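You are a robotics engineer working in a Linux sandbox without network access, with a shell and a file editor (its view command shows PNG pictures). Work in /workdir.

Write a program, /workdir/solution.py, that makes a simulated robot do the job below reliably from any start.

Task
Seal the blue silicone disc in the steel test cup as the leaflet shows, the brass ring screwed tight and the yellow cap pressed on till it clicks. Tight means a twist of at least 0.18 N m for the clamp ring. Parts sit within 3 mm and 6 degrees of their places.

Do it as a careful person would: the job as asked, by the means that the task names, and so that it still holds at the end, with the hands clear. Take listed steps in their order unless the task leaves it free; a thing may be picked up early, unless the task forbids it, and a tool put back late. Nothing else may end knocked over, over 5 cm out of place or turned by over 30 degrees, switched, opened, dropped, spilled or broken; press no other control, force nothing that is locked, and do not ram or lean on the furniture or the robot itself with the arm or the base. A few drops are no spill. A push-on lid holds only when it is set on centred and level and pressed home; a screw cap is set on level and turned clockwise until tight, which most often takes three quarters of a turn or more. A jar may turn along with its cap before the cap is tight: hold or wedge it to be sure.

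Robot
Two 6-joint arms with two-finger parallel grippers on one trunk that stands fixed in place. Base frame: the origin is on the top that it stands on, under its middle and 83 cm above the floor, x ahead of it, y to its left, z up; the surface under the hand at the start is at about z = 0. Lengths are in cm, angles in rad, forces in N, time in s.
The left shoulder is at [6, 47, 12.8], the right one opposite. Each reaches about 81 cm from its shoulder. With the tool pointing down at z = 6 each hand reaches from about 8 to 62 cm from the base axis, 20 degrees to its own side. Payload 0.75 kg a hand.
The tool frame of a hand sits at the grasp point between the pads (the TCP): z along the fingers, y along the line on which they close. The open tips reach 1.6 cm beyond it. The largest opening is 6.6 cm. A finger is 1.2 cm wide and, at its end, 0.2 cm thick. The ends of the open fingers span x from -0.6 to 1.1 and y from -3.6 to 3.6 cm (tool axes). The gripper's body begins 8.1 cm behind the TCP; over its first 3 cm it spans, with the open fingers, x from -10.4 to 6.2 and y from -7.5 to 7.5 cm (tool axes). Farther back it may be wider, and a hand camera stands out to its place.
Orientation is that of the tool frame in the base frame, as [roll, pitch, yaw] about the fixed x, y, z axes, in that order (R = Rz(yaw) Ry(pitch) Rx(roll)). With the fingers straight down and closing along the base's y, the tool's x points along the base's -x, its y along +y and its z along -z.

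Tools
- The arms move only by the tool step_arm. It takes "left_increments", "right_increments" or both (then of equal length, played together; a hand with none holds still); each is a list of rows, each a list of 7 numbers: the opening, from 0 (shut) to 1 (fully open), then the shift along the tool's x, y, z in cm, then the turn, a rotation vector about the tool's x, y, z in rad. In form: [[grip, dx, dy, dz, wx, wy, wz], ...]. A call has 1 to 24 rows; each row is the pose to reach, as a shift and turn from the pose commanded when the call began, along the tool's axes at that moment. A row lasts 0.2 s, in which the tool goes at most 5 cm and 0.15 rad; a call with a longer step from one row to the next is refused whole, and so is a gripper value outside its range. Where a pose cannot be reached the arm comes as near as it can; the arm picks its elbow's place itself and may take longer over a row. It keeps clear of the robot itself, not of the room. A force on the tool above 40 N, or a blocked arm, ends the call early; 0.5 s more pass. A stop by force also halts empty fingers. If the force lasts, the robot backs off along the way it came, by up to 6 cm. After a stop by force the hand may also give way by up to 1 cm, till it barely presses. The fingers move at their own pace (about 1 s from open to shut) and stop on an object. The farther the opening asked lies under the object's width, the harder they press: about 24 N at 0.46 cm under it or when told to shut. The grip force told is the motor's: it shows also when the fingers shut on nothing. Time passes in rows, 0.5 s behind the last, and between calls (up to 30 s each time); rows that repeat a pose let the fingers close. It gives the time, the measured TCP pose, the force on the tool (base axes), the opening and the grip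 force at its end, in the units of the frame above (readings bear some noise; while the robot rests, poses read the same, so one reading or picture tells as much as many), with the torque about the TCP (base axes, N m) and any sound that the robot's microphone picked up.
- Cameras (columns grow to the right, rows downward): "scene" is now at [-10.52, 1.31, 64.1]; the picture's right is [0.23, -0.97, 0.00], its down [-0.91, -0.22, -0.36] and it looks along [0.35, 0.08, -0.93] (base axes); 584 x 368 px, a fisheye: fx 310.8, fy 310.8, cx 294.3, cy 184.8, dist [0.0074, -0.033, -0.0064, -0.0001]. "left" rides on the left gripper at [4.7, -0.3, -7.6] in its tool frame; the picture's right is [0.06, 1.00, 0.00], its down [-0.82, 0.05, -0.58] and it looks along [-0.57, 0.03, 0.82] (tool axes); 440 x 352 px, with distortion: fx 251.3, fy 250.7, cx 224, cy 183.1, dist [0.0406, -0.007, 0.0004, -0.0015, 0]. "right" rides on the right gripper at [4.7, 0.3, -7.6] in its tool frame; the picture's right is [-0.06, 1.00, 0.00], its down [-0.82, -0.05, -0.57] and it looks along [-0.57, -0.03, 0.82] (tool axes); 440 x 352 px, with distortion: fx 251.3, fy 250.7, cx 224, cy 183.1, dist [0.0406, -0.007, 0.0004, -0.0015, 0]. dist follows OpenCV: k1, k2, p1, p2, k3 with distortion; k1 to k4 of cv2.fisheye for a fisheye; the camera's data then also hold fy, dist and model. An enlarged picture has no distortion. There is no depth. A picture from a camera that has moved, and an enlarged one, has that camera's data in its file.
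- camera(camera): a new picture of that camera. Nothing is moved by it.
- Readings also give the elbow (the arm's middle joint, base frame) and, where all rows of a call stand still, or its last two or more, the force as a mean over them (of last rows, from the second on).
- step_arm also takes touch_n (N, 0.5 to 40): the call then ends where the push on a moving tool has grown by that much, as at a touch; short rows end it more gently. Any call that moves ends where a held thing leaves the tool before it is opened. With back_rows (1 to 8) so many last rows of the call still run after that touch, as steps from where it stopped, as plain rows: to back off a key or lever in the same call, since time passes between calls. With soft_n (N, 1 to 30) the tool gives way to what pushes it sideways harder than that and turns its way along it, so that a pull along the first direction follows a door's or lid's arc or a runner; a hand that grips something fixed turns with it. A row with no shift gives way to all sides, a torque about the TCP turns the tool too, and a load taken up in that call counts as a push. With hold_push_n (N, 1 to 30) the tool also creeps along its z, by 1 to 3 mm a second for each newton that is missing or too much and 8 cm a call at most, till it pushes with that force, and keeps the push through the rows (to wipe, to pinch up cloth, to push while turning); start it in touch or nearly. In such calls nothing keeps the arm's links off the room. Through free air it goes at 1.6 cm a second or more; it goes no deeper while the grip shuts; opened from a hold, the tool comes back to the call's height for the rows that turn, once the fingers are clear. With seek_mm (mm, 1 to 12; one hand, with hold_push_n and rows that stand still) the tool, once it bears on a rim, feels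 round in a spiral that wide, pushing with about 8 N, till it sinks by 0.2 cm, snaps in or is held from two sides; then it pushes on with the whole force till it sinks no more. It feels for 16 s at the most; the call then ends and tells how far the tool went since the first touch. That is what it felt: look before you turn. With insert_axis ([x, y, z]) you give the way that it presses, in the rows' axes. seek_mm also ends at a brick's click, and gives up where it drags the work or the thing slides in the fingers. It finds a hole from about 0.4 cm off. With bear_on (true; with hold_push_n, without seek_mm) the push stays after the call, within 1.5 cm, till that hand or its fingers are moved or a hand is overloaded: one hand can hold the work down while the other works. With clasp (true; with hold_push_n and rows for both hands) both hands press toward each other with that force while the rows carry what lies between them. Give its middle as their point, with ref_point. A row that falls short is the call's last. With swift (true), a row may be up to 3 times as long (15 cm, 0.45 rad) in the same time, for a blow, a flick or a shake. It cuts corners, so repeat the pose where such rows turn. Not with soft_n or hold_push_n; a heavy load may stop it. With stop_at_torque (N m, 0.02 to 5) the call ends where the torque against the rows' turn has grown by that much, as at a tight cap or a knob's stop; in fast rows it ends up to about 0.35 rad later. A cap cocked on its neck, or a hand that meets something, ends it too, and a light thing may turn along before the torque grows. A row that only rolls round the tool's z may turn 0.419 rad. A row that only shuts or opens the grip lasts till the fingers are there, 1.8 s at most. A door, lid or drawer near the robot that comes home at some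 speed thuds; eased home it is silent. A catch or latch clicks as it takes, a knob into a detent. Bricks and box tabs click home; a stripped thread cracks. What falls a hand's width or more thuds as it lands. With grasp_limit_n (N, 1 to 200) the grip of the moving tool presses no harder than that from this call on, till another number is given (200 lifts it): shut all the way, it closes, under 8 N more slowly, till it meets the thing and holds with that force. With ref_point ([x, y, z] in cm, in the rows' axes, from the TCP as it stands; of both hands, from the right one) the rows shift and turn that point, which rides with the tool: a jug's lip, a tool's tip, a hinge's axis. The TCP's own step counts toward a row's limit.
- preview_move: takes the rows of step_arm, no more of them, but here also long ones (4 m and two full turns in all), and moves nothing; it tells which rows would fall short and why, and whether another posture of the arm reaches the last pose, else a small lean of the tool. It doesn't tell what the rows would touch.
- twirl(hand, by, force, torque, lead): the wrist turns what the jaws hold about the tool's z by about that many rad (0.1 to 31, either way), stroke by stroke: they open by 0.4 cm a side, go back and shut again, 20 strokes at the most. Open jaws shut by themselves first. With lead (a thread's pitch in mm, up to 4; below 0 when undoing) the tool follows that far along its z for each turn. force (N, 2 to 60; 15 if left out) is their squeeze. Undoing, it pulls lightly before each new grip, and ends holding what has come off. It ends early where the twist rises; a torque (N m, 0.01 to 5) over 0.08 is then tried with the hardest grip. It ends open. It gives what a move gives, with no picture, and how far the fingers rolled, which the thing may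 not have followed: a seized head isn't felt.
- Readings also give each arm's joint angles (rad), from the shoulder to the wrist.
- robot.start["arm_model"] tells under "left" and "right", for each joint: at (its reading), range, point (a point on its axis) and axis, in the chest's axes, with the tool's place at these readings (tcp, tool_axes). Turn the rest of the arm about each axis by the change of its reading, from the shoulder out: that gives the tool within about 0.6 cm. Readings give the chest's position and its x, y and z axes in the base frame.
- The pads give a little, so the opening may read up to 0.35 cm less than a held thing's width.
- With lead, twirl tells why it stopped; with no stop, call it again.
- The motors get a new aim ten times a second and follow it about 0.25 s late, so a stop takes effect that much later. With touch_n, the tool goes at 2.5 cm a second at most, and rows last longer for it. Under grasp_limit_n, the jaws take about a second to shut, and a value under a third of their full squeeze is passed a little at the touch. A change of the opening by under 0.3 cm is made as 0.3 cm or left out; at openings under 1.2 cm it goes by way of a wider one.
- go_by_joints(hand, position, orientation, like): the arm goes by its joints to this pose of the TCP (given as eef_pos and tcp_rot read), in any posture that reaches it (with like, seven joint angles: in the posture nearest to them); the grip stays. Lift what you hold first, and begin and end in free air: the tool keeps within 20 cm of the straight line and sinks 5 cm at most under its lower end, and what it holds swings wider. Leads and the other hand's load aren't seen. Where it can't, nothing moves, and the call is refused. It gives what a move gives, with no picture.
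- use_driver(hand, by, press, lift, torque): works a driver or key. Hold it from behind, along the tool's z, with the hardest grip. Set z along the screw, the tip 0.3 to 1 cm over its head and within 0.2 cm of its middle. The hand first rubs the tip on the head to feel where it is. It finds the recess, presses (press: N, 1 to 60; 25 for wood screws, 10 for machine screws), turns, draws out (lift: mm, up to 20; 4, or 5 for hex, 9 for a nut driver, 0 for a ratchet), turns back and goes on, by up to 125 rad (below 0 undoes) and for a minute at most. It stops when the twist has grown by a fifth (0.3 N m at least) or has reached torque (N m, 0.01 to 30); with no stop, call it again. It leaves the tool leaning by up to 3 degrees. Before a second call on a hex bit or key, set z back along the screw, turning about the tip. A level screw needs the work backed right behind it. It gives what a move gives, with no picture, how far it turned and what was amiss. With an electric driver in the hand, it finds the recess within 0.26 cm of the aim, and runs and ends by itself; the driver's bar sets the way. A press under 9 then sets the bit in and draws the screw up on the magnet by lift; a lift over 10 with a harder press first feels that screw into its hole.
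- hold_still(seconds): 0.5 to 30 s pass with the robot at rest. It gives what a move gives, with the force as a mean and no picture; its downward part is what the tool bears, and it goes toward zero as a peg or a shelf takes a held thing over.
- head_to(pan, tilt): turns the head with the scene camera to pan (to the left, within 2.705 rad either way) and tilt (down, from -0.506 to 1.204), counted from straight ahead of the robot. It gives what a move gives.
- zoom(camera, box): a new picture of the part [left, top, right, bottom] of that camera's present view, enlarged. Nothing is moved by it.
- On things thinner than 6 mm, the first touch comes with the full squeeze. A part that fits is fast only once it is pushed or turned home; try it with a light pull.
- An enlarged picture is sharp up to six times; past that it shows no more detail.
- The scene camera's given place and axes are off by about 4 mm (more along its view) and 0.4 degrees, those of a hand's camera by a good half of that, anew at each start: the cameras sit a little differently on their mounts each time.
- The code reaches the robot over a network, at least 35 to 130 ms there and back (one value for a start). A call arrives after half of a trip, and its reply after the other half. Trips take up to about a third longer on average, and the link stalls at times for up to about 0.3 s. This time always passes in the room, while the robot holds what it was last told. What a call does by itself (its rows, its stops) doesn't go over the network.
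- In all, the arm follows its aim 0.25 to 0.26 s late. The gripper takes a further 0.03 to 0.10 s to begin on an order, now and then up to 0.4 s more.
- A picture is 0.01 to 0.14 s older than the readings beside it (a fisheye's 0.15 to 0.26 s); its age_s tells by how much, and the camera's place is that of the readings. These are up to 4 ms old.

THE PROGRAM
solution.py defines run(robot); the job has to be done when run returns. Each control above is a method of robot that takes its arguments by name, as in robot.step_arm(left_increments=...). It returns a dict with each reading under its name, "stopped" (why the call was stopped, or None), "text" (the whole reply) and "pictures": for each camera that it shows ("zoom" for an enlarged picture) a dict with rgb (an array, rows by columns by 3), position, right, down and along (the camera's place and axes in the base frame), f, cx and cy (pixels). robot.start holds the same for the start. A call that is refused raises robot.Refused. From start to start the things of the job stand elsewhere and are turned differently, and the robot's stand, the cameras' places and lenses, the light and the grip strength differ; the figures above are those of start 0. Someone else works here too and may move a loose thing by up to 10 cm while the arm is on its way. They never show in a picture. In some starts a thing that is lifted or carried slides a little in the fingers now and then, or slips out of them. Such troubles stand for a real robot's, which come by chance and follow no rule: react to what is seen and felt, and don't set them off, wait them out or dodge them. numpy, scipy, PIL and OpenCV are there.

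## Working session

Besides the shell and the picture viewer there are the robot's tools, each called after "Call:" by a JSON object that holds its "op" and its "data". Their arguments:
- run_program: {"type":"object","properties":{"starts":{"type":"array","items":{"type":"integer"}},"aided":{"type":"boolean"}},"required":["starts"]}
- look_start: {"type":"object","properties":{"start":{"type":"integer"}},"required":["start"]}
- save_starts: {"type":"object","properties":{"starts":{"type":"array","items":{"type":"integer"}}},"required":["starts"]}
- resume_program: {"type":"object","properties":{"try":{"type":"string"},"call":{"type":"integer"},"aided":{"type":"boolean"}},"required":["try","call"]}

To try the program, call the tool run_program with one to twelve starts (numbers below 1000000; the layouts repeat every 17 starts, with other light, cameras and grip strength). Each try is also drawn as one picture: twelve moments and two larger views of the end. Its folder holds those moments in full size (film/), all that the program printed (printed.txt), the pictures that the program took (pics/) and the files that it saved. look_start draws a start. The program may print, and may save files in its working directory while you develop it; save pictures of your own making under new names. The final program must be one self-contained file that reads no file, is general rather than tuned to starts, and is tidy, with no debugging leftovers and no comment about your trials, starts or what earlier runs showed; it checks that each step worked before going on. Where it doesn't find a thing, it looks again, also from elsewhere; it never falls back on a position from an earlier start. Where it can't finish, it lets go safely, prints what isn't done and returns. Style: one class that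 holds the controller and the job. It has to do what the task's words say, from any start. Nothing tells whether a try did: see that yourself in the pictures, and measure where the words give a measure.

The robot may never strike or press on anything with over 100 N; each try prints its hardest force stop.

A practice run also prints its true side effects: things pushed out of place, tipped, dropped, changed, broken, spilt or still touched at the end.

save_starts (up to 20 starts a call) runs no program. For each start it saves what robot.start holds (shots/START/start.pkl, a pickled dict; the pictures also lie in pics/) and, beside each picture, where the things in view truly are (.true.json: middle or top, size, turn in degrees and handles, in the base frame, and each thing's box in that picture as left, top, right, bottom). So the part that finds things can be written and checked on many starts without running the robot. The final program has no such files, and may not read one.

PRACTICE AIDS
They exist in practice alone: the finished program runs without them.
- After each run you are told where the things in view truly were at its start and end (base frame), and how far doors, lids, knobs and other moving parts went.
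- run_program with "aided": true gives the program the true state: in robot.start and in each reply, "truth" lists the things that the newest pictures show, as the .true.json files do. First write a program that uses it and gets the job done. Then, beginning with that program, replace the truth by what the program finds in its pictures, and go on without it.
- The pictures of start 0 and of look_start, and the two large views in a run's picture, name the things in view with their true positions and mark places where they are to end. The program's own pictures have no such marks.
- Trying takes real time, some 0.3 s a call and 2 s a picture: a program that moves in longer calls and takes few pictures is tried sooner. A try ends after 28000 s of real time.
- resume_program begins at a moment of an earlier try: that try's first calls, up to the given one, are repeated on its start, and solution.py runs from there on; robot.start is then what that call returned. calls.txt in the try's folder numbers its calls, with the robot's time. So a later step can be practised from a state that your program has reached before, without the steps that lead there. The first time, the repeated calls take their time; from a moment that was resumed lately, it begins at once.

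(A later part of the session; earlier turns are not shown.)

```bash
cd /workdir && ls && wc -l src/* && cat src/00_head.py src/10_motion.py
```

```text
F.pkl
__pycache__
a1.py
base.py
d1.py
d2.py
d3.py
d4.py
e1.py
e2.py
e3.py
e4.py
e5.py
e6.py
e7.py
ed.py
ev.sh
f1.py
g1.py
g2.py
h1.py
h2.py
k1.py
kin.py
lg.sh
mk.sh
mont.py
n1.py
n2.py
none.py
off.py
offl.py
p1.py
p2.py
p3.py
p4.py
p5.py
p6.py
p7.py
pics
q1.py
q2.py
q3.py
q4.py
runs
s1.py
s2.py
s3.py
s4.py
shots
sl.py
sl2.py
solution.py
src
src_v0
src_v1
start0
t1.py
t2.py
tab.py
tw.py
vis.py
  113 src/00_head.py
  172 src/10_motion.py
  249 src/20_vision.py
  132 src/25_search.py
  241 src/30_skills.py
  221 src/40_job.py
   55 src/90_dev.py
 1183 total
from types import SimpleNamespace

import cv2
import numpy as np
from scipy.optimize import least_squares
from scipy.spatial.transform import Rotation

HANDS = {"left": 1.0, "right": -1.0}
JOINTS = [0, 1, 3, 4, 5, 6]
UP = np.array([0.0, 0.0, 1.0])
DOWN = np.diag([-1.0, 1.0, -1.0])
FRICTION = np.array([6.0, 16.0, 14.0, 5.0, 5.0, 5.5]) * 1e-3
STIFFNESS = 17000.0
STROKE = 6.6
SHOULDER = (6.0, 47.0)
TRUNK_ROOM = 16.5
CARRY_HEIGHT = 3.4
TIGHT = 0.18
TIP = np.array([0.6, 0.0, 1.6])
# A finger's outline in the tool frame, y counted from half the opening.
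FINGER = np.array([[1.41, 0.86, 0.0], [1.11, 0.14, 1.6], [1.11, -0.02, 1.6], [0.12, -0.03, 1.57], [-0.63, 0.18, -0.5]])

# The circular edges of each part: radius, height from the part's top, and the side that they are on:
# outer (1) or inner (-1), doubled for an edge that shows only where it is the part's outline.
EDGES = {
    "cup": [(2.36, 0, 1), (2.26, 0, -1), (2.145, -0.155, -1), (2.6, -1.39, 1), (2.7, -1.51, 1)],
    "capsule": [(1.22, 0, 1), (1.35, 0, 1), (1.5, -0.18, 1), (1.5, -1.9, 1)],
    "gasket": [(2.1, 0, 2), (1.59, 0, -2), (2.1, -0.2, 1)],
    "disc": [(2.1, 0, 1)],
    "slip ring": [(2.1, -0.07, 1), (1.585, -0.07, -1), (2.1, -0.63, 1)],
    "clamp ring": [(1.63, 0, -1), (1.85, 0, 1), (1.945, -0.146, 1), (1.945, -0.8, 1), (2.8, -0.8, 1)],
    "cap": [(2.2, 0, 1), (2.3, -0.13, 1), (2.3, -1.19, 1)],
}
# A gasket that lies in the cup shows only its hole.
HOLE = [(1.59, 0, -2), (1.59, -0.2, -1)]
# Width and height, the height of its top as it lies ready, how far under its top it is taken and how hard (N).
PARTS = {name: SimpleNamespace(width=w, height=h, lies=z, depth=d, force=f) for name, (w, h, z, d, f) in {
    "cup": (5.4, 4.4, 4.4, 2.4, 20.0),
    "capsule": (3.0, 2.0, 2.8, 1.1, 6.0),
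    "gasket": (4.2, 0.2, 1.8, 0.42, 1.0),
    "disc": (4.2, 0.2, 1.8, 0.36, 3.0),
    "slip ring": (4.2, 0.7, 2.3, 0.6, 3.0),
    "clamp ring": (5.6, 2.3, 2.7, 1.8, 20.0),
    "cap": (4.6, 1.2, 1.6, 0.9, 8.0),
}.items()}
# The leaflet's steps, and the height of each part's top over the cup's rim once it is fitted.
ORDER = ("capsule", "gasket", "disc", "gasket", "slip ring", "clamp ring", "cap")
FITTED = (-1.55, -0.9, -0.7, -0.5, 0.15, 1.4, 1.8)
CELLS = [(x, y) for x in range(0, 51, 5) for y in range(-40, 41, 5)]


def turn(vector):
    return cv2.Rodrigues(np.array(vector, float))[0]


def turn_of(matrix):
    return Rotation.from_matrix(matrix).as_rotvec()


def unit(vector):
    return vector / np.linalg.norm(vector, axis=-1, keepdims=True)


def tilt_to(normal):
    """The shortest turn that takes the vertical to this direction."""
    return turn(np.array([-normal[1], normal[0], 0.0]) / np.sinc(np.arccos(min(normal[2], 1.0)) / np.pi))


def circle(radius, height=0.0, count=48):
    angle = np.linspace(0, 2 * np.pi, count, endpoint=False)
    return np.c_[radius * np.cos(angle), radius * np.sin(angle), np.full(count, height)]


def project(view, points):
    local = (points - view.place) @ view.axes.T
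    return view.middle + view.f * local[..., :2] / local[..., 2:]


def sample(image, pixels):
    pixels = np.asarray(pixels, np.float32)
    flat = pixels.reshape(-1, pixels.shape[-2], 2)
    values = cv2.remap(image, flat[..., 0], flat[..., 1], cv2.INTER_LINEAR, borderMode=cv2.BORDER_REPLICATE)
    return values.reshape(pixels.shape[:-1] + image.shape[2:])


class Job:
    def __init__(self, robot):
        self.robot = robot
        self.state = robot.start
        self.model = robot.start["arm_model"]
        self.chest = np.array(robot.start["chest position"], float)
        self.grip = {h: 1.0 for h in HANDS}
        self.aim = {h: self.pose(h) for h in HANDS}
        # per joint: the middle and the half width of its dead band, and their covariance
        self.band = {h: np.stack([np.zeros(6), FRICTION], 1) for h in HANDS}
        self.band_cov = {h: np.array([np.diag([1e-4, (w / 3) ** 2]) for w in FRICTION]) for h in HANDS}
        # the turn from the tool's axes as read to its true axes
        self.lean = {h: np.eye(3) for h in HANDS}
        self.mount = {h: self.camera_mount(h) for h in HANDS}
        self.hand = "left"
        self.held = None
        self.heard = ""
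        # scene pictures, and the places in them that are known to hold nothing any more
        self.tiles, self.spent = [], []
        # the cup's place in the scene; the top of what the next part goes on, as the working hand sees it
        self.cup = self.seat = None
        # how far each hand's readings lie from the scene's
        self.offset = {h: np.zeros(3) for h in HANDS}
        self.stack = []
        self.lifted = False
        self.reach = 55.8
        self.pinch_yaw = 0.0

    # ------------------------------------------------------------ kinematics

    def call(self, name, **arguments):
        reply = getattr(self.robot, name)(**arguments)
        if "left_eef_pos" in reply:
            self.state = reply
        self.heard += str(reply.get("heard") or "")
        return reply

    def pose(self, hand):
        """The tool's place and axes as the motors tell them."""
        return (np.array(self.state[hand + "_eef_pos"], float),
                Rotation.from_euler("xyz", self.state[hand + "_tcp_rot"]).as_matrix())

    def forward(self, hand, q):
        """Tool place, tool axes and Jacobian at these joint angles."""
        model = self.model[hand]
        rot, shift, axes, points = np.eye(3), self.chest.copy(), [], []
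        for angle, j in zip(q, JOINTS):
            axis, point = unit(np.array(model["axis"][j])), np.array(model["point"][j])
            axes.append(rot @ axis)
            points.append(rot @ point + shift)
            step = cv2.Rodrigues(axis * (angle - model["at"][j]))[0]
            shift, rot = rot @ (point - step @ point) + shift, rot @ step
        place = rot @ model["tcp"] + shift
        jacobian = np.vstack([np.cross(axes, place - np.array(points)).T, np.array(axes).T])
        return place, rot @ np.array(model["tool_axes"]).T, jacobian

    def inverse(self, hand, place, rot, q):
        """Joint angles near q for a tool pose, or None where it is out of reach."""
        limits = np.array(self.model[hand]["range"])[JOINTS]
        q = np.array(q, float)
        for _ in range(40):
            at, axes, jacobian = self.forward(hand, q)
            change = np.linalg.lstsq(jacobian, np.r_[place - at, turn_of(rot @ axes.T)], rcond=None)[0]
            size = np.abs(change).max()
            if size < 1e-5:
                return q
            q = np.clip(q + change * min(1.0, 0.3 / size), limits[:, 0], limits[:, 1])
        return None

    def joints(self, hand):
        """Joint angles, refined by the tool's pose since both readings are rounded."""
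        q = np.array(self.state[hand + "_joint angles"])[JOINTS]
        place, rot = self.pose(hand)
        at, axes, jacobian = self.forward(hand, q)
        weight = np.array([200.0] * 3 + [1500.0] * 3)
        miss = np.r_[place - at, turn_of(rot @ axes.T)] * weight
        system = np.vstack([jacobian * weight[:, None], 1500.0 * np.eye(6)])
        return q + np.linalg.lstsq(system, np.r_[miss, np.zeros(6)], rcond=None)[0]

    # ---------------------------------------------------------------- motion

    def send(self, hand, poses, grips=None, **options):
        """Command a list of tool poses, one to a row."""
        grips = [self.grip[hand]] * len(poses) if grips is None else grips
        for first in range(0, len(poses), 24):
            place, rot = self.aim[hand]
            part = list(zip(poses[first:first + 24], grips[first:first + 24]))
            rows = [[float(v) for v in (grip, *(rot.T @ (p - place)), *turn_of(rot.T @ r))]
                    for (p, r), grip in part]
            reply = self.call("step_arm", **{hand + "_increments": rows}, **options)
            self.aim[hand], self.grip[hand] = part[-1]
            if "commanded pose" in (reply["stopped"] or ""):
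                self.lost_aim(hand)
                break
        return reply

    def lost_aim(self, hand):
        """After a stop the commanded pose is known only roughly."""
        self.aim[hand] = self.forward(hand, self.joints(hand) - self.band[hand][:, 0])[:2]
        self.band_cov[hand][:, 0, 0] += 4e-4

    def path(self, hand, place, rot, pace):
        """Joint angles along the straight way to a pose, easing in and out."""
        q = self.joints(hand)
        start, axes = self.forward(hand, q)[:2]
        swing = turn_of(rot @ axes.T)
        count = int(np.ceil(1.5 * max(np.linalg.norm(place - start) / pace, np.linalg.norm(swing) / 0.12, 0.1)))
        angles = [q]
        for share in np.arange(1, count + 1) / count:
            share = share * share * (3 - 2 * share)
            q = self.inverse(hand, start + share * (place - start), turn(share * swing) @ axes, q)
            if q is None:
                return None
            angles.append(q)
        return np.array(angles)

    def follow(self, hand, angles, least=6e-4, **options):
        """Drive the joints along a path, leading each by its dead band, then relax them."""
        middle, width = self.band[hand].T
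        idle = self.inverse(hand, *self.aim[hand], angles[0])
        idle = angles[0] - middle if idle is None else idle
        sense, aims = np.zeros(6), []
        reached = angles[0].copy()
        for q in angles[1:]:
            moving = np.abs(q - reached) > least
            sense = np.where(moving, np.sign(q - reached), sense)
            reached = np.where(moving, q, reached)
            aims.append(np.where(sense, q - middle + sense * width, idle))
        rest = np.where(sense, angles[-1] - middle, idle)
        poses = [self.forward(hand, q)[:2] for q in aims + [aims[-1]] * 2 + [rest]]
        reply = self.send(hand, self.thin(self.aim[hand], poses), **options)
        if not reply["stopped"]:
            self.learn(hand, self.joints(hand) - aims[-1], sense, np.abs(angles[-1] - angles[0]).max())
        return reply

    @staticmethod
    def thin(start, poses):
        """Split steps that are too long for one row."""
        result = []
        for place, rot in poses:
            swing = turn_of(rot @ start[1].T)
            count = int(max(np.linalg.norm(place - start[0]) / 4.8, np.linalg.norm(swing) / 0.145)) + 1
            result += [(start[0] + (place - start[0]) * k / count, turn(swing * k / count) @ start[1])
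                       for k in range(1, count + 1)]
            start = place, rot
        return result

    def learn(self, hand, lag, sense, travel):
        """Kalman update of each joint's dead band from how far it trailed its command."""
        for j in range(6):
            cov = self.band_cov[hand][j]
            cov += np.diag([(0.02 * travel) ** 2 + 3e-7, (0.005 * travel) ** 2 + 1e-7])
            if sense[j]:
                row = np.array([1.0, -sense[j]])
                gain = cov @ row / (row @ cov @ row + 2e-6)
                self.band[hand][j] += gain * (lag[j] - row @ self.band[hand][j])
                cov -= np.outer(gain, row @ cov)
        self.band[hand][:, 1] = np.clip(self.band[hand][:, 1], 0.3 * FRICTION, 2.5 * FRICTION)

    def move(self, hand, place, rot, pace=3.0, **options):
        angles = self.path(hand, np.asarray(place, float), rot, pace)
        if angles is None and abs(self.joints(hand)[5]) > 1.0:
            self.roll(hand, -0.5 * np.sign(self.joints(hand)[5]))
            angles = self.path(hand, np.asarray(place, float), rot, pace)
        if angles is None:
            self.reach -= 1.5
            self.cup = self.seat = None
            raise RuntimeError(f"the {hand} hand can't reach {np.round(place)}")
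        stopped = self.follow(hand, angles, **options)["stopped"]
        if stopped:
            raise RuntimeError(stopped)

    def nudge(self, hand, shift, wrist=False):
        """A small shift of the fingertips by the first three joints, or a finer, level one by the wrist."""
        q = self.joints(hand)
        _, rot, jacobian = self.forward(hand, q)
        rates = jacobian[:3] + np.cross(jacobian[3:].T, rot @ TIP).T
        change = np.zeros(6)
        if wrist:
            change[3:5] = np.linalg.solve(rates[:2, 3:5], shift[:2])
        else:
            change[:3] = np.linalg.solve(rates[:, :3], shift)
        return self.follow(hand, np.array([q, q + change]), least=1e-3)

    def roll(self, hand, angle, step=0.4, **options):
        """Turn the last joint alone, to this angle."""
        place, rot = self.aim[hand]
        swing = angle - self.inverse(hand, place, rot, self.joints(hand))[5]
        count = int(abs(swing) / step) + 1
        return self.send(hand, [(place, rot @ turn(UP * swing * k / count)) for k in range(1, count + 1)], **options)

    def press(self, hand, force, rows=4, **options):
        """Bear straight down with about this force, by loading the joints from where they stand."""
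        q = self.joints(hand)
        start = self.inverse(hand, *self.aim[hand], q)
        goal = q - self.band[hand][:, 0]
        goal[:3] -= self.forward(hand, q)[2][2, :3] * force / STIFFNESS
        poses = [self.forward(hand, start + (goal - start) * k / rows)[:2] for k in range(1, rows + 1)]
        return self.send(hand, self.thin(self.aim[hand], poses), **options)
```

```bash
cd /workdir && cat src/20_vision.py src/25_search.py
```

```text
    # ---------------------------------------------------------------- vision

    def camera_mount(self, hand):
        """A hand camera in its tool's frame, with the part of its view that shows the work."""
        picture = self.robot.start["pictures"][hand]
        place, rot = self.pose(hand)
        mount = SimpleNamespace(place=rot.T @ (np.array(picture["position"]) - place), f=picture["f"],
                                axes=np.array([picture[k] for k in ("right", "down", "along")]) @ rot,
                                middle=np.array([picture["cx"], picture["cy"]]), quality=0.0)
        half = picture["f"] * np.array([0.45, 0.36])
        middle = project(mount, TIP + [0.0, 0.0, 2.0])
        mount.box = [int(round(v)) for v in (*(middle - half), *(middle + half))]
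        return mount

    @staticmethod
    def prepare(picture):
        """A picture with its camera and its field of edge directions (as doubled angles)."""
        rgb = cv2.GaussianBlur(np.asarray(picture["rgb"], np.float32), (0, 0), 0.7)
        tone = np.sqrt(rgb + 8.0)
        soft = cv2.GaussianBlur(tone, (0, 0), 0.7)
        gx, gy = cv2.Sobel(soft, -1, 1, 0, scale=0.125), cv2.Sobel(soft, -1, 0, 1, scale=0.125)
        power = (gx * gx + gy * gy).sum(2)
        floor = 12.0 * np.median(power) + 0.002
        field = np.dstack([(gx * gx - gy * gy).sum(2), (2 * gx * gy).sum(2)]) / (power + floor)[..., None]
        return SimpleNamespace(rgb=rgb, tone=tone, field=field.astype(np.float32), noise=np.sqrt(floor),
                               free=np.ones(rgb.shape[:2], np.uint8), place=np.array(picture["position"]),
                               axes=np.array([picture[k] for k in ("right", "down", "along")]), f=picture["f"],
                               middle=np.array([picture["cx"], picture["cy"]]))

    @staticmethod
    def rims(edges, view, centre, normal, count=96):
        """Points of a part's edges that face the camera, and their directions, in the part's frame."""
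        angle = np.linspace(0, 2 * np.pi, count, endpoint=False)
        radial = np.stack([np.cos(angle), np.sin(angle), 0 * angle], 1)
        eye = (view.place - centre) @ tilt_to(normal)
        points, along = [], []
        for radius, height, side in edges:
            ring, seen = radius * radial + height * UP, np.ones(count, bool)
            if abs(side) > 1:
                seen = side * (radial @ eye - radius) < 0
            for other, above, other_side in edges:
                if other_side * side > 0 and above > height:
                    cut = ring + (eye - ring) * (above - height) / (eye[2] - height)
                    seen &= side * (np.hypot(cut[:, 0], cut[:, 1]) - other) > 0.02
            points.append(ring[seen])
            along.append(np.cross(UP, radial[seen]))
        return np.vstack(points), np.vstack(along)

    @staticmethod
    def trace(view, points, along):
        """Where edge points fall in a picture, their normals there, and which of them can be seen."""
        pixels = project(view, points)
        way = unit(project(view, points + 0.01 * along) - pixels)
        inside = ((pixels > 3) & (pixels < np.array(view.free.shape[::-1]) - 4)).all(1)
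        return pixels, way[:, ::-1] * [1, -1], inside & (sample(view.free, pixels) > 0)

    def match(self, view, points, along, reach):
        """The best shift of these edges across the view, within reach (cm), and its score."""
        pixels, normals, seen = self.trace(view, points, along)
        middle = points.mean(0)
        depth = (middle - view.place) @ view.axes[2]
        span = int(reach * view.f / depth) + 1
        low = np.floor(pixels.min(0)).astype(int) - 1
        spot = np.rint(pixels - low).astype(int)
        template = np.zeros((*(spot.max(0) + 2)[::-1], 2), np.float32)
        doubled = np.stack([normals[:, 0] ** 2 - normals[:, 1] ** 2, 2 * normals[:, 0] * normals[:, 1]], 1)
        np.add.at(template, (spot[:, 1], spot[:, 0]), doubled)
        window = cv2.warpAffine(view.field * view.free[..., None], np.c_[np.eye(2), span - low],
                                tuple(int(n) + 2 * span for n in template.shape[1::-1]))
        _, score, _, best = cv2.minMaxLoc(cv2.matchTemplate(window, template, cv2.TM_CCORR))
        return score / len(points), (np.array(best) - span) * depth / view.f @ view.axes[:2]

    def find_edges(self, view, points, along, width):
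        """The strongest edge within some pixels of each point: its place, normal and whether there is one."""
        pixels, normals, seen = self.trace(view, points, along)
        steps = np.arange(-width - 1, width + 1.01, 0.5)
        across = pixels[:, None] + steps[:, None] * normals[:, None]
        side = (normals[:, ::-1] * [1.5, -1.5])[:, None]
        profile = sum(sample(view.tone, across + k * side) for k in (-1, 0, 1)) / 3
        slope = np.linalg.norm(profile[:, 2:] - profile[:, :-2], axis=2)
        peak = slope[:, 1:-1].argmax(1) + 1
        before, top, after = (slope[np.arange(len(peak)), peak + k] for k in (-1, 0, 1))
        found = seen & (top >= before) & (top >= after) & (top > 0.8 * view.noise)
        offset = steps[1:-1][peak] + 0.25 * (before - after) / (before - 2 * top + after - 1e-9)
        return pixels + offset[:, None] * normals, normals, found, seen

    def refine(self, view, edges, centre, normal, prior, widths=(3.0, 2.0, 1.5)):
        """Fit a part's edges to the picture; prior is a guess and its spreads (cm, cm upward, rad)."""
        guess = np.r_[prior[0], prior[1][:2]]
        weight = 1.0 / np.array(prior[2])[[0, 0, 1, 2, 2]]
        x = np.r_[centre, normal[:2]]

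        def split(x):
            return x[:3], np.r_[x[3:], np.sqrt(max(1 - x[3:] @ x[3:], 0.1))]

        for width in widths:
            points, along = self.rims(edges, view, *split(x))
            rot = tilt_to(split(x)[1])
            spots, normals, found, seen = self.find_edges(view, x[:3] + points @ rot.T, along @ rot.T, width)

            def misses(x):
                pixels = project(view, x[:3] + points[found] @ tilt_to(split(x)[1]).T)
                return ((pixels - spots[found]) * normals[found]).sum(1)

            for _ in range(5):
                miss = misses(x)
                slope = np.stack([misses(x + step) - miss for step in 1e-4 * np.eye(5)], 1) * 1e4
                trust = 0.5 / (1 + (4 * miss / width) ** 2)
                system = slope.T @ (trust[:, None] * slope) + np.diag(weight ** 2)
                x = x - np.linalg.solve(system, slope.T @ (trust * miss) + weight ** 2 * (x - guess))
        centre, normal = split(x)
        good = np.abs(misses(x)) < 0.7
        return SimpleNamespace(centre=centre, normal=normal, quality=good.sum() / max(seen.sum(), 40),
                               seen=seen.mean(), spread=np.sqrt(np.diag(np.linalg.inv(system))))

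    def locate(self, view, edges, centre, normal, spreads):
        """Search for a part round a guess of its top's centre and its axis, then fit it."""
        reach, rise, tilt = 2.5 * np.array(spreads)
        sight = unit(centre - view.place)
        grid = np.arange(-5, 6) * np.clip(tilt / 2.3, 0.05, 0.1)
        trials = []
        for lean in (unit(normal + [a, b, 0]) for a in grid for b in grid if np.hypot(a, b) <= tilt):
            points, along = (v @ tilt_to(lean).T for v in self.rims(edges, view, centre, lean, 64))
            for step in np.arange(-int(rise / 0.25), int(rise / 0.25) + 1) * 0.25:
                start = centre + step * sight
                score, shift = self.match(view, start + points, along, reach)
                trials.append((score, start + shift, lean))
        trials.sort(key=lambda trial: -trial[0])
        starts = [(centre, normal)] + [trial[1:] for trial in trials[:min(3 + len(trials) // 25, 16)]]
        fits = [self.refine(view, edges, *start, (centre, normal, spreads)) for start in starts]
        return max(fits, key=lambda fit: fit.quality)

    def tool(self, hand):
        """The tool's place and its true axes, as far as they are known."""
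        place, rot = self.pose(hand)
        return place, self.lean[hand] @ rot

    def enlarge(self, camera, box):
        return self.prepare(self.call("zoom", camera=camera, box=[int(v) for v in box])["pictures"]["zoom"])

    def look(self, hand):
        """An enlarged picture of what lies at and beyond a hand's fingertips."""
        view = self.enlarge(hand, self.mount[hand].box)
        self.anchor(hand, view)
        return view

    def anchor(self, hand, view):
        place, rot = self.tool(hand)
        view.place, view.axes = place + rot @ self.mount[hand].place, self.mount[hand].axes @ rot.T

    def fingers(self, hand, opening):
        """The outlines of both fingers in the base frame."""
        place, rot = self.tool(hand)
        return [place + (FINGER + [0, opening / 2, 0]) * [1, side, 1] @ rot.T for side in (-1, 1)]

    def calibrate(self, hand, view):
        """Correct the camera's place on the hand by where it sees the empty fingers."""
        share = np.linspace(0.1, 0.9, 16)[:, None]
        lines = [(f[k], f[k + 1] - f[k]) for f in self.fingers(hand, STROKE * self.grip[hand]) for k in (0, 2, 3)]
        points = np.vstack([start + share * way for start, way in lines])
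        along = np.vstack([unit(way) + 0 * share for _, way in lines])
        sights = np.arange(-0.75, 0.8, 0.15)[:, None] * view.axes[2]
        _, shift = max(((score, sight + shift) for sight in sights
                        for score, shift in [self.match(view, points + sight, along, 0.6)]), key=lambda t: t[0])
        for width in (3.0, 2.0):
            spots, normals, found, seen = self.find_edges(view, points + shift, along, width)
            fit = least_squares(lambda s: np.r_[((project(view, points + s) - spots) * normals).sum(1)[found], s],
                                shift, loss="cauchy", f_scale=0.5)
            shift = fit.x
        quality = np.sum(np.abs(fit.fun[:-3]) < 0.7) / max(seen.sum(), 50)
        if quality > max(0.7, self.mount[hand].quality):
            self.mount[hand].quality = quality
            self.mount[hand].place = self.mount[hand].place - self.tool(hand)[1].T @ shift
            self.anchor(hand, view)
        return quality, shift

    def hide_fingers(self, hand, view):
        for finger in self.fingers(hand, self.state[hand + "_opening"]):
            pixels = project(view, finger)
            far = [pixels[end] + 9 * (pixels[end] - pixels[start]) for start, end in ((3, 4), (1, 0))]
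            outline = np.rint(np.vstack([pixels[1:], far])).astype(np.int32)
            cv2.fillPoly(view.free, [outline], 0)
            cv2.polylines(view.free, [outline], True, 0, 9)

    @staticmethod
    def hide_part(view, name, centre, normal, margin=5):
        rings = [circle(radius, height) for radius, height, _ in EDGES[name]]
        points = np.vstack(rings + [circle(rings[-1][0, 0], -PARTS[name].height)])
        outline = cv2.convexHull(np.rint(project(view, centre + points @ tilt_to(normal).T)).astype(np.int32))
        cv2.fillPoly(view.free, [outline], 0)
        cv2.polylines(view.free, [outline], True, 0, margin)

    @staticmethod
    def hide_all_but_mouth(view, rim):
        mouth = np.zeros_like(view.free)
        cv2.fillPoly(mouth, [np.rint(project(view, rim + circle(2.07, -0.155))).astype(np.int32)], 1)
        view.free = view.free * mouth

    def level(self, hand, view, fit):
        """Correct the tool's lean by a part that is known to lie level."""
        change = tilt_to(fit.normal).T
        place = self.pose(hand)[0]
        self.lean[hand] = change @ self.lean[hand]
        fit.centre, fit.normal = place + change @ (fit.centre - place), UP
        self.anchor(hand, view)

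    @staticmethod
    def colour(view, fit, radius, height=0.0):
        """Red and blue over green, and the brightness, along a circle on a part."""
        pixels = project(view, fit.centre + circle(radius, height) @ tilt_to(fit.normal).T)
        seen = sample(view.free, pixels) > 0
        red, green, blue = np.median(sample(view.rgb, pixels)[seen if seen.any() else ~seen], 0) + 1.0
        return SimpleNamespace(red=red / green, blue=blue / green, value=max(red, green, blue))

    def looks_like(self, view, name, fit):
        """Whether what was fitted has the colours of this part."""
        band, middle = self.colour(view, fit, 1.85), self.colour(view, fit, 0.7)
        grey = abs(band.red - 1) < 0.2 and abs(band.blue - 1) < 0.2
        if name == "capsule":
            return middle.blue > 0.8 and self.colour(view, fit, 1.42, -0.08).red > 1.1 * middle.red
        if name == "gasket":
            return band.value < 95 and band.blue > 0.7
        if name == "disc":
            return band.red < 0.87 and band.blue > 1.03 and middle.red < 0.87
        if name == "slip ring":
            return grey and band.value > 95 and (middle.value < 0.95 * band.value or middle.red < 0.8)
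        if name == "clamp ring":
            flange = self.colour(view, fit, 2.4, -0.8)
            return flange.blue < 0.78 and (middle.blue > 0.75 or middle.value < 0.7 * flange.value)
        if name == "cap":
            return band.blue < 0.68 and middle.blue < 0.68 and middle.value > 0.85 * band.value > 70
        return abs(self.colour(view, fit, 2.5, -0.7).blue - 1) < 0.25

    def scan(self, view, name, edges, height):
        """All places of a scene picture that may hold this part, with their scores."""
        found = []
        for x, y in CELLS:
            centre = np.array([x, y, height])
            pixel = project(view, centre)
            if pixel.min() < 0 or (pixel > view.free.shape[::-1]).any():
                continue
            points, along = self.rims(edges, view, centre, UP, 64)
            score, shift = self.match(view, centre + points, along, 2.8)
            ray = centre + shift - view.place
            fit = SimpleNamespace(centre=view.place + ray * (height - view.place[2]) / ray[2], normal=UP)
            if score > 0.1 and self.looks_like(view, name, fit):
                found.append((score, fit.centre))
        return found

    # ------------------------------------------------------- finding things

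    def see(self, name, centre, normal, spreads, edges=None):
        """Look for a part near a place through the working hand's camera."""
        view = self.look(self.hand)
        if self.held is None and self.mount[self.hand].quality < 0.95:
            self.calibrate(self.hand, view)
        self.hide_fingers(self.hand, view)
        return view, self.identify(view, name, centre, normal, spreads, edges)

    def identify(self, view, name, centre, normal, spreads, edges=None):
        if edges is None:
            edges = self.seat_model()[1] if name == "cup" else EDGES[name]
        fit = self.locate(view, edges, centre, normal, spreads)
        fit.found = fit.quality > 0.45 and self.looks_like(view, name, fit)
        return fit

    def search(self, name, centre, normal, spreads, wider):
        """Look for a part near a place, and farther round it if it doesn't show well there."""
        view, fit = self.see(name, centre, normal, spreads)
        if not fit.found or fit.quality < 0.6:
            fit = max(fit, self.identify(view, name, centre, normal, wider), key=lambda f: (f.found, f.quality))
        return view, fit

    def see_held(self, spreads=(0.1, 0.1, 0.04)):
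        """Measure anew how the part sits in the fingers."""
        place, rot = self.tool(self.hand)
        view, fit = self.search(self.held.name, place + rot @ self.held.centre, rot @ self.held.normal,
                                spreads, (0.3, 0.2, 0.15))
        centre = rot.T @ (fit.centre - place)
        gone = self.state[self.hand + "_opening"] < 0.5 * self.held.width
        if gone or not (fit.found or fit.quality > 0.7) or centre[2] > TIP[2] + 0.05:
            name, self.held = self.held.name, None
            raise RuntimeError(f"the {name} is not in the fingers")
        self.held.centre, self.held.normal = centre, rot.T @ fit.normal
        return view, fit

    def seat_model(self):
        """What the next part goes on: its name, the edges that show, and the height of its top."""
        if "clamp ring" in self.stack:
            return "clamp ring", EDGES["clamp ring"], PARTS["cup"].height + FITTED[len(self.stack) - 1]
        edges = EDGES["cup"]
        if "slip ring" in self.stack:
            edges = [edges[0], (2.1, 0.08, 1), (1.585, 0.08, -1)] + edges[3:]
        return "cup", edges, PARTS["cup"].height

    def survey(self, effort):
        """Picture the table with the arms out of the way; with more effort, from other places too."""
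        if self.held and effort:
            self.put_back()
        for hand in HANDS:
            self.park(hand)
        self.call("head_to", pan=(0.0, 0.4, -0.4)[effort % 3], tilt=1.2)
        scene = self.call("camera", camera="scene")["pictures"]["scene"]
        targets = [(20, 16), (20, -17)] + [(8, 0), (34, 0), (28, -28), (28, 28)] * (effort > 0)
        self.tiles, self.spent = [], []
        for x, y in targets:
            ray = np.array([scene[k] for k in ("right", "down", "along")]) @ np.subtract([x, y, 2], scene["position"])
            middle = scene["f"] * np.arctan2(np.hypot(*ray[:2]), ray[2]) * unit(ray[:2]) + [scene["cx"], scene["cy"]]
            half = 0.335 * scene["f"]
            middle = np.clip(middle, half, np.array(scene["rgb"].shape[1::-1]) - half)
            self.tiles.append(self.enlarge("scene", [*(middle - half), *(middle + half)]))
        for hand, side in HANDS.items() if effort > 1 else ():
            self.move(hand, [15, 18 * side, 20], DOWN)
            view = self.enlarge(hand, [0, 0, *self.robot.start["pictures"][hand]["rgb"].shape[1::-1]])
            self.anchor(hand, view)
            self.hide_fingers(hand, view)
            view.place = view.place - self.offset[hand]
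            self.tiles.append(view)
            self.park(hand)

    def find(self, name, edges, height, least):
        """The top of a part in the scene, looking again where the pictures at hand don't show it."""
        for effort in range(4):
            if effort or not self.tiles:
                self.survey(effort)
            taken = self.spent + ([] if self.cup is None else [self.cup])
            found = [(score, centre) for view in self.tiles for score, centre in self.scan(view, name, edges, height)
                     if score > least - 0.07 * effort and all(np.hypot(*(centre - t)[:2]) > 3.2 for t in taken)]
            if found:
                return max(found, key=lambda candidate: candidate[0])[1]
        raise RuntimeError(f"the {name} is nowhere to be seen")

    def find_seat(self):
        name, edges, height = self.seat_model()
        if self.cup is None:
            if name == "cup":
                edges = [edges[0], edges[-1], (2.7, -4.3, 1)]
            self.cup = self.find(name, edges, height, 0.72 if name == "cup" else 0.55)
        return np.r_[self.cup[:2], height]

    def find_part(self, name):
        return self.find(name, EDGES[name], PARTS[name].lies, 0.55 if name == "clamp ring" else 0.84)

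    def see_seat(self, guess, spreads, edges=None, least=0.65):
        """Find what the next part goes on, past what the fingers hold; a glimpse (least) only confirms it."""
        name = self.seat_model()[0]
        if self.held:
            view, held = self.see_held()
            self.hide_part(view, self.held.name, held.centre, held.normal)
            fit = self.identify(view, name, guess, UP, spreads)
            if fit.seen < 0.15 or fit.quality < 0.65:
                fit.centre = guess
            fit.found = fit.quality > least or least < 0.5 and fit.seen < 0.12
        else:
            view, fit = self.see(name, guess, UP, spreads, edges)
        if not fit.found or fit.normal[2] < np.cos(0.17):
            self.cup = self.seat = None
            raise RuntimeError(f"the {name} is not where it was seen")
        self.seat = fit.centre
        return view, fit

    def free_spot(self, cup):
        """A bare place on the table where both hands can work on the cup."""
        x, y = np.meshgrid(np.arange(8.0, 36.0, 0.2), np.arange(-15.0, 15.0, 0.2), indexing="ij")
        ground = np.dstack([x, y, 0 * x + 0.4])
        busy = np.zeros(x.shape, bool)
        for view in self.tiles[:2]:
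            view = SimpleNamespace(**{**vars(view), "free": view.free.copy()})
            self.hide_part(view, "cup", cup, UP, margin=15)
            edges = np.linalg.norm(cv2.blur(view.field, (3, 3)), axis=2) * view.free
            edges[[0, -1]] = edges[:, [0, -1]] = 0
            busy |= sample(edges, project(view, ground)) > 0.6
        room = 0.2 * cv2.distanceTransform(np.uint8(~busy), cv2.DIST_L2, 5)
        stretch = np.hypot(x - SHOULDER[0], np.abs(y) + SHOULDER[1])
        score = np.minimum(room, 4.2) * 3 + np.minimum(room, 7.0) * 0.5 - 0.1 * stretch
        score -= np.maximum(stretch - 53.0, 0) + 2 * np.maximum(TRUNK_ROOM + 1.5 - x, 0)
        best = np.unravel_index(score.argmax(), score.shape)
        if room[best] < 3.2:
            raise RuntimeError("there is no free place for the cup")
        return np.array([x[best], y[best], cup[2]])
```

```bash
cd /workdir && cat src/30_skills.py
```

```text
    # ---------------------------------------------------------------- skills

    def tip(self):
        place, rot = self.tool(self.hand)
        return place + rot @ TIP

    def go(self, tip, rot=None, pace=3.0):
        """Take the working hand's fingertips to a place, with the tool's true axes as given."""
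        if rot is None:
            rot = self.tool(self.hand)[1]
        self.move(self.hand, tip - rot @ TIP, self.lean[self.hand].T @ rot, pace)

    def rise(self):
        """Go straight up till the fingers and their load clear everything; returns that height."""
        high = self.offset[self.hand][2] + self.seat_model()[2] + 2.0
        if self.held:
            part = PARTS[self.held.name]
            high += max(part.height - part.depth, 0.0)
        if self.tip()[2] < high - 0.6:
            self.go(np.r_[self.tip()[:2], high], pace=1.5)
        return high

    def travel(self, tip, rot=DOWN):
        high = self.rise()
        self.go(np.r_[tip[:2], max(high, tip[2])], rot, pace=2.2 if self.held else 3.5)
        if tip[2] < high - 0.3:
            self.go(tip, rot, pace=1.5)

    def carry(self, tip, rot):
        """Bring the part over the cup, keeping it low till it is beside it."""
        away = (self.tip() - self.seat)[:2]
        if np.hypot(*away) > 10.0:
            part = PARTS[self.held.name]
            low = self.offset[self.hand][2] + CARRY_HEIGHT + max(part.height - part.depth, 0.0)
            self.go(np.r_[self.tip()[:2], low], rot, pace=1.5)
            self.go(np.r_[self.seat[:2] + 7.5 * unit(away), low], rot, pace=2.5)
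        if self.tip()[2] < tip[2] - 0.5:
            self.go(np.r_[self.tip()[:2], tip[2]], pace=1.5)
        self.go(tip, rot, pace=2.2)

    def park(self, hand):
        """Take a hand out of the scene camera's way; one that holds a part stays low."""
        place = np.array([22.0, 35.0 * HANDS[hand], 25.0])
        if hand == self.hand and self.held:
            self.travel(np.r_[self.held.home[0][:2], self.rise()], self.upright())
        elif np.linalg.norm(self.pose(hand)[0] - place) > 3.0:
            if hand == self.hand:
                self.rise()
            self.move(hand, place, DOWN, 4.0)

    def settle(self, tip, sideways, upward, tries=8):
        """Nudge the fingertips till the readings put them at a place."""
        for _ in range(tries):
            miss = tip - self.tip()
            aside = np.hypot(*miss[:2])
            if aside < sideways and abs(miss[2]) < upward:
                break
            self.nudge(self.hand, miss, wrist=aside < 0.3 and abs(miss[2]) < upward)

    def jaws(self, opening, force=200.0, rows=1):
        grips = [float(np.clip(opening / STROKE, 0, 1))] * rows
        self.send(self.hand, [self.aim[self.hand]] * rows, grips, grasp_limit_n=force)

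    def feel(self, reading, count=3):
        """The mean of a reading of the working hand while it stands still."""
        return np.mean([self.send(self.hand, [self.aim[self.hand]])[f"{self.hand}_{reading}"]
                        for _ in range(count)], axis=0)

    def use(self, hand):
        """Make this the working hand, with the other one out of its way."""
        if hand != self.hand:
            self.park(self.hand)
            self.hand, self.seat = hand, None

    def visit_seat(self):
        """Find the cup with the working hand, and level that hand by it if it is empty."""
        guess = self.find_seat()
        centre = guess + self.offset[self.hand]
        if self.held:
            self.travel(centre + [0.5, 2.5 * HANDS[self.hand], 4.5], self.upright())
            self.see_seat(centre, (0.7, 0.3, 0.008))
            return
        self.grip[self.hand] = 1.0
        rot = self.grasp_axes(guess, UP)
        for above, spreads in ((4.5, (0.9, 0.5, 0.05)), (2.5, (0.3, 0.2, 0.015))):
            self.travel(centre + above * UP, rot)
            view, fit = self.see_seat(centre, spreads)
            self.level(self.hand, view, fit)
            centre = fit.centre
        self.seat, self.offset[self.hand] = centre, centre - guess

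    def grasp_axes(self, centre, normal):
        """The tool's axes for taking a part: square to it, closing level, clear of the cup and the trunk."""
        def cost(rot):
            body = centre + np.array([[6.8, 0, 0], [-9.8, 0, 0], [0, 7.5, 0], [0, -7.5, 0]]) @ rot.T
            crowding = np.maximum(6.5 - np.hypot(*body.T[:2]), 0).max()
            if self.seat is not None and np.hypot(*(self.seat - centre)[:2]) > 3.0:
                fingers = centre + np.outer([-5.0, -3.0, 3.0, 5.0], rot[:, 1])
                crowding += np.maximum(5.5 - np.hypot(*(fingers - self.seat).T[:2]), 0).max()
            return crowding + 10.0 * abs(rot[2, 1]) + 0.5 * np.arccos(np.clip(rot[1, 1], -1, 1))

        return min((tilt_to(normal) @ turn(np.radians(yaw) * UP) @ DOWN for yaw in range(-90, 91, 10)), key=cost)

    def approach(self, name, guess, hover):
        """Hover over a part; returns its fit and the tool's axes for taking it."""
        self.grip[self.hand] = min((PARTS[name].width + 1.2) / STROKE, 1.0)
        rot = self.grasp_axes(guess, UP)
        (self.travel if hover > 3.0 else self.go)(guess + hover * UP, rot)
        leaning = name in ("clamp ring", "cap")
        fit = self.search(name, guess, UP, (0.7, 0.5, 0.1 if leaning else 0.015), (1.2, 0.8, 0.18))[1]
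        leaning |= fit.normal[2] < np.cos(0.06)
        for above in (1.6, 0.8) if leaning else (0.8,):
            if not fit.found:
                break
            normal = fit.normal if fit.normal[2] < np.cos(0.06) else UP
            rot = self.grasp_axes(fit.centre, normal)
            self.go(fit.centre + above * normal, rot, pace=1.5)
            fit = self.search(name, fit.centre, fit.normal, (0.25, 0.15, 0.03 if leaning else 0.015), (0.4, 0.3, 0.1))[1]
        if not fit.found:
            raise RuntimeError(f"the {name} is not where it was seen")
        return fit, rot

    def straddle(self, name, fit, rot):
        """Bring the open fingers round a part, by what the hand's camera sees of it."""
        offset = rot[:, 2] * PARTS[name].depth
        allowed = np.array([0.15, 0.08, 0.08]) * (1.0 if PARTS[name].height < 1.0 else 1.5)
        self.go(fit.centre + offset, rot, pace=0.7)
        for _ in range(4):
            self.settle(fit.centre + offset, allowed[1], 0.75 * allowed[2])
            seen = self.see(name, fit.centre, -rot[:, 2], (0.15, 0.1, 0.015))[1]
            if not seen.found:
                raise RuntimeError(f"the {name} is not between the fingers")
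            fit.centre, fit.normal = seen.centre, seen.normal
            if (np.abs(rot.T @ (fit.centre + offset - self.tip())) < allowed).all():
                break

    def pinch(self, part):
        """Close on a soft part by its width, again where that nearly did it, till the grip is light yet sure."""
        for squeeze, limit, near in ((0.0, 200.0, (0.15, 3.0)), (0.1, 1.0, (0.0, 1.5))):
            misses = 0
            for _ in range(6):
                self.jaws(part.width + 0.6)
                self.jaws(part.width - squeeze, limit, rows=2)
                force = self.state[self.hand + "_finger_force"]
                if 0.15 < force < part.force + 0.3 and 0.35 < self.feel("finger_force") < part.force:
                    return True
                misses += not near[0] <= force <= near[1]
                if misses > (squeeze == 0):
                    break
        return False

    def take_raised(self, name, fit, rot):
        """Close on a part that the fingertips can reach down beside; returns the width that is held."""
        part = PARTS[name]
        if name != "gasket":
            self.straddle(name, fit, rot)
            self.jaws(0.0, part.force, rows=8)
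            return part.width
        for _ in range(10):
            self.straddle(name, fit, rot @ turn(self.pinch_yaw * UP))
            if self.pinch(part):
                return part.width
            self.jaws(part.width + 1.1, rows=2)
            self.pinch_yaw = (self.pinch_yaw + 0.147 + 0.196) % 0.393 - 0.196
        raise RuntimeError("the gasket can't be held lightly enough")

    def take_flat(self, name, fit, rot, side):
        """Close on a thin part that lies on a bare top, a gasket by its wall; returns the width that is held."""
        width, aside = (0.5, 1.85 * side) if name == "gasket" else (PARTS[name].width, 0.0)
        self.jaws(width + 1.1)
        self.go(fit.centre + rot @ [0.0, aside, -0.3], rot, pace=0.7)
        self.settle(fit.centre + rot @ [0.0, aside, -0.3], 0.1, 0.1)
        self.go(fit.centre + rot @ [0.0, aside, PARTS[name].height + 0.1], rot, pace=0.3)
        self.jaws(0.0, 8.0, rows=8)
        return width

    def pick(self, name, guess):
        """Take a part and lift it a little, to see whether it stays in the fingers."""
        part = PARTS[name]
        for attempt in range(4):
            fit, rot = self.approach(name, guess, 4.0 if attempt == 0 else 2.5)
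            flat = part.height < 0.5 and fit.centre[2] - self.offset[self.hand][2] < part.lies - 0.7
            width = self.take_flat(name, fit, rot, (-1) ** attempt) if flat else self.take_raised(name, fit, rot)
            place, rot = self.tool(self.hand)
            before = rot.T @ (fit.centre - place) * [1, width < part.width, 1]
            self.held = SimpleNamespace(name=name, centre=before, normal=rot.T @ fit.normal, width=width,
                                        home=(self.tip(), rot))
            self.go(self.tip() - 0.5 * rot[:, 2], rot, pace=0.5)
            try:
                self.see_held((0.1, 0.2, 0.03))
                if self.held.centre[2] - before[2] < 0.5 * part.depth and self.feel("finger_force") > 0.25:
                    return
                self.go(*self.held.home, pace=0.5)
            except RuntimeError:
                pass
            self.held, guess = None, fit.centre
            self.jaws(width + 1.1, rows=2)
            self.go(self.tip() - 1.5 * rot[:, 2], rot, pace=1.0)
        raise RuntimeError(f"the {name} doesn't stay in the fingers")

    def upright(self):
        """The tool's axes that hold the part level."""
        normal = DOWN @ self.held.normal
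        return DOWN if normal[2] > np.cos(0.045) else tilt_to(normal).T @ DOWN

    def align(self, gap, allowed):
        """Hold the part over its seat, with its underside, or else the fingertips, this far above it."""
        part = PARTS[self.held.name]
        rot = self.upright()

        def goal(gap):
            top = rot @ (self.held.centre - TIP)
            return self.seat + np.r_[-top[:2], max(gap, 0.15) if part.height < 1 else gap + part.height - top[2]]

        covering = self.held.name in ("clamp ring", "cap")
        self.carry(goal(2.2) + [0.6, 0.0, 0.0] if covering else goal(1.3), rot)
        self.see_seat(self.seat, (0.45, 0.15, 0.008))
        rot = self.upright()
        self.go(goal(gap + 0.4), rot, pace=0.8)
        for attempt in range(8):
            self.settle(goal(gap), 0.8 * allowed, 0.12)
            self.see_seat(self.seat, (0.15, 0.06, 0.008), least=0.25)
            miss = goal(gap) - self.tip()
            place, axes = self.tool(self.hand)
            miss[:2] = (self.seat - place - axes @ self.held.centre)[:2]
            if np.hypot(*miss[:2]) < allowed * (1 + 0.1 * attempt) and abs(miss[2]) < 0.15:
                return
            rot = axes
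        raise RuntimeError(f"the {self.held.name} can't be centred")

    def set_down(self, way):
        """Lower the part by this much, bear on it lightly and let it go."""
        self.go(self.tip() - way * UP, pace=0.4)
        self.press(self.hand, 3.0)
        self.press(self.hand, 0.0, rows=2)
        self.let_go(1.2)

    def let_go(self, margin=0.7):
        self.jaws(self.held.width + margin, rows=3)
        self.held = None
```

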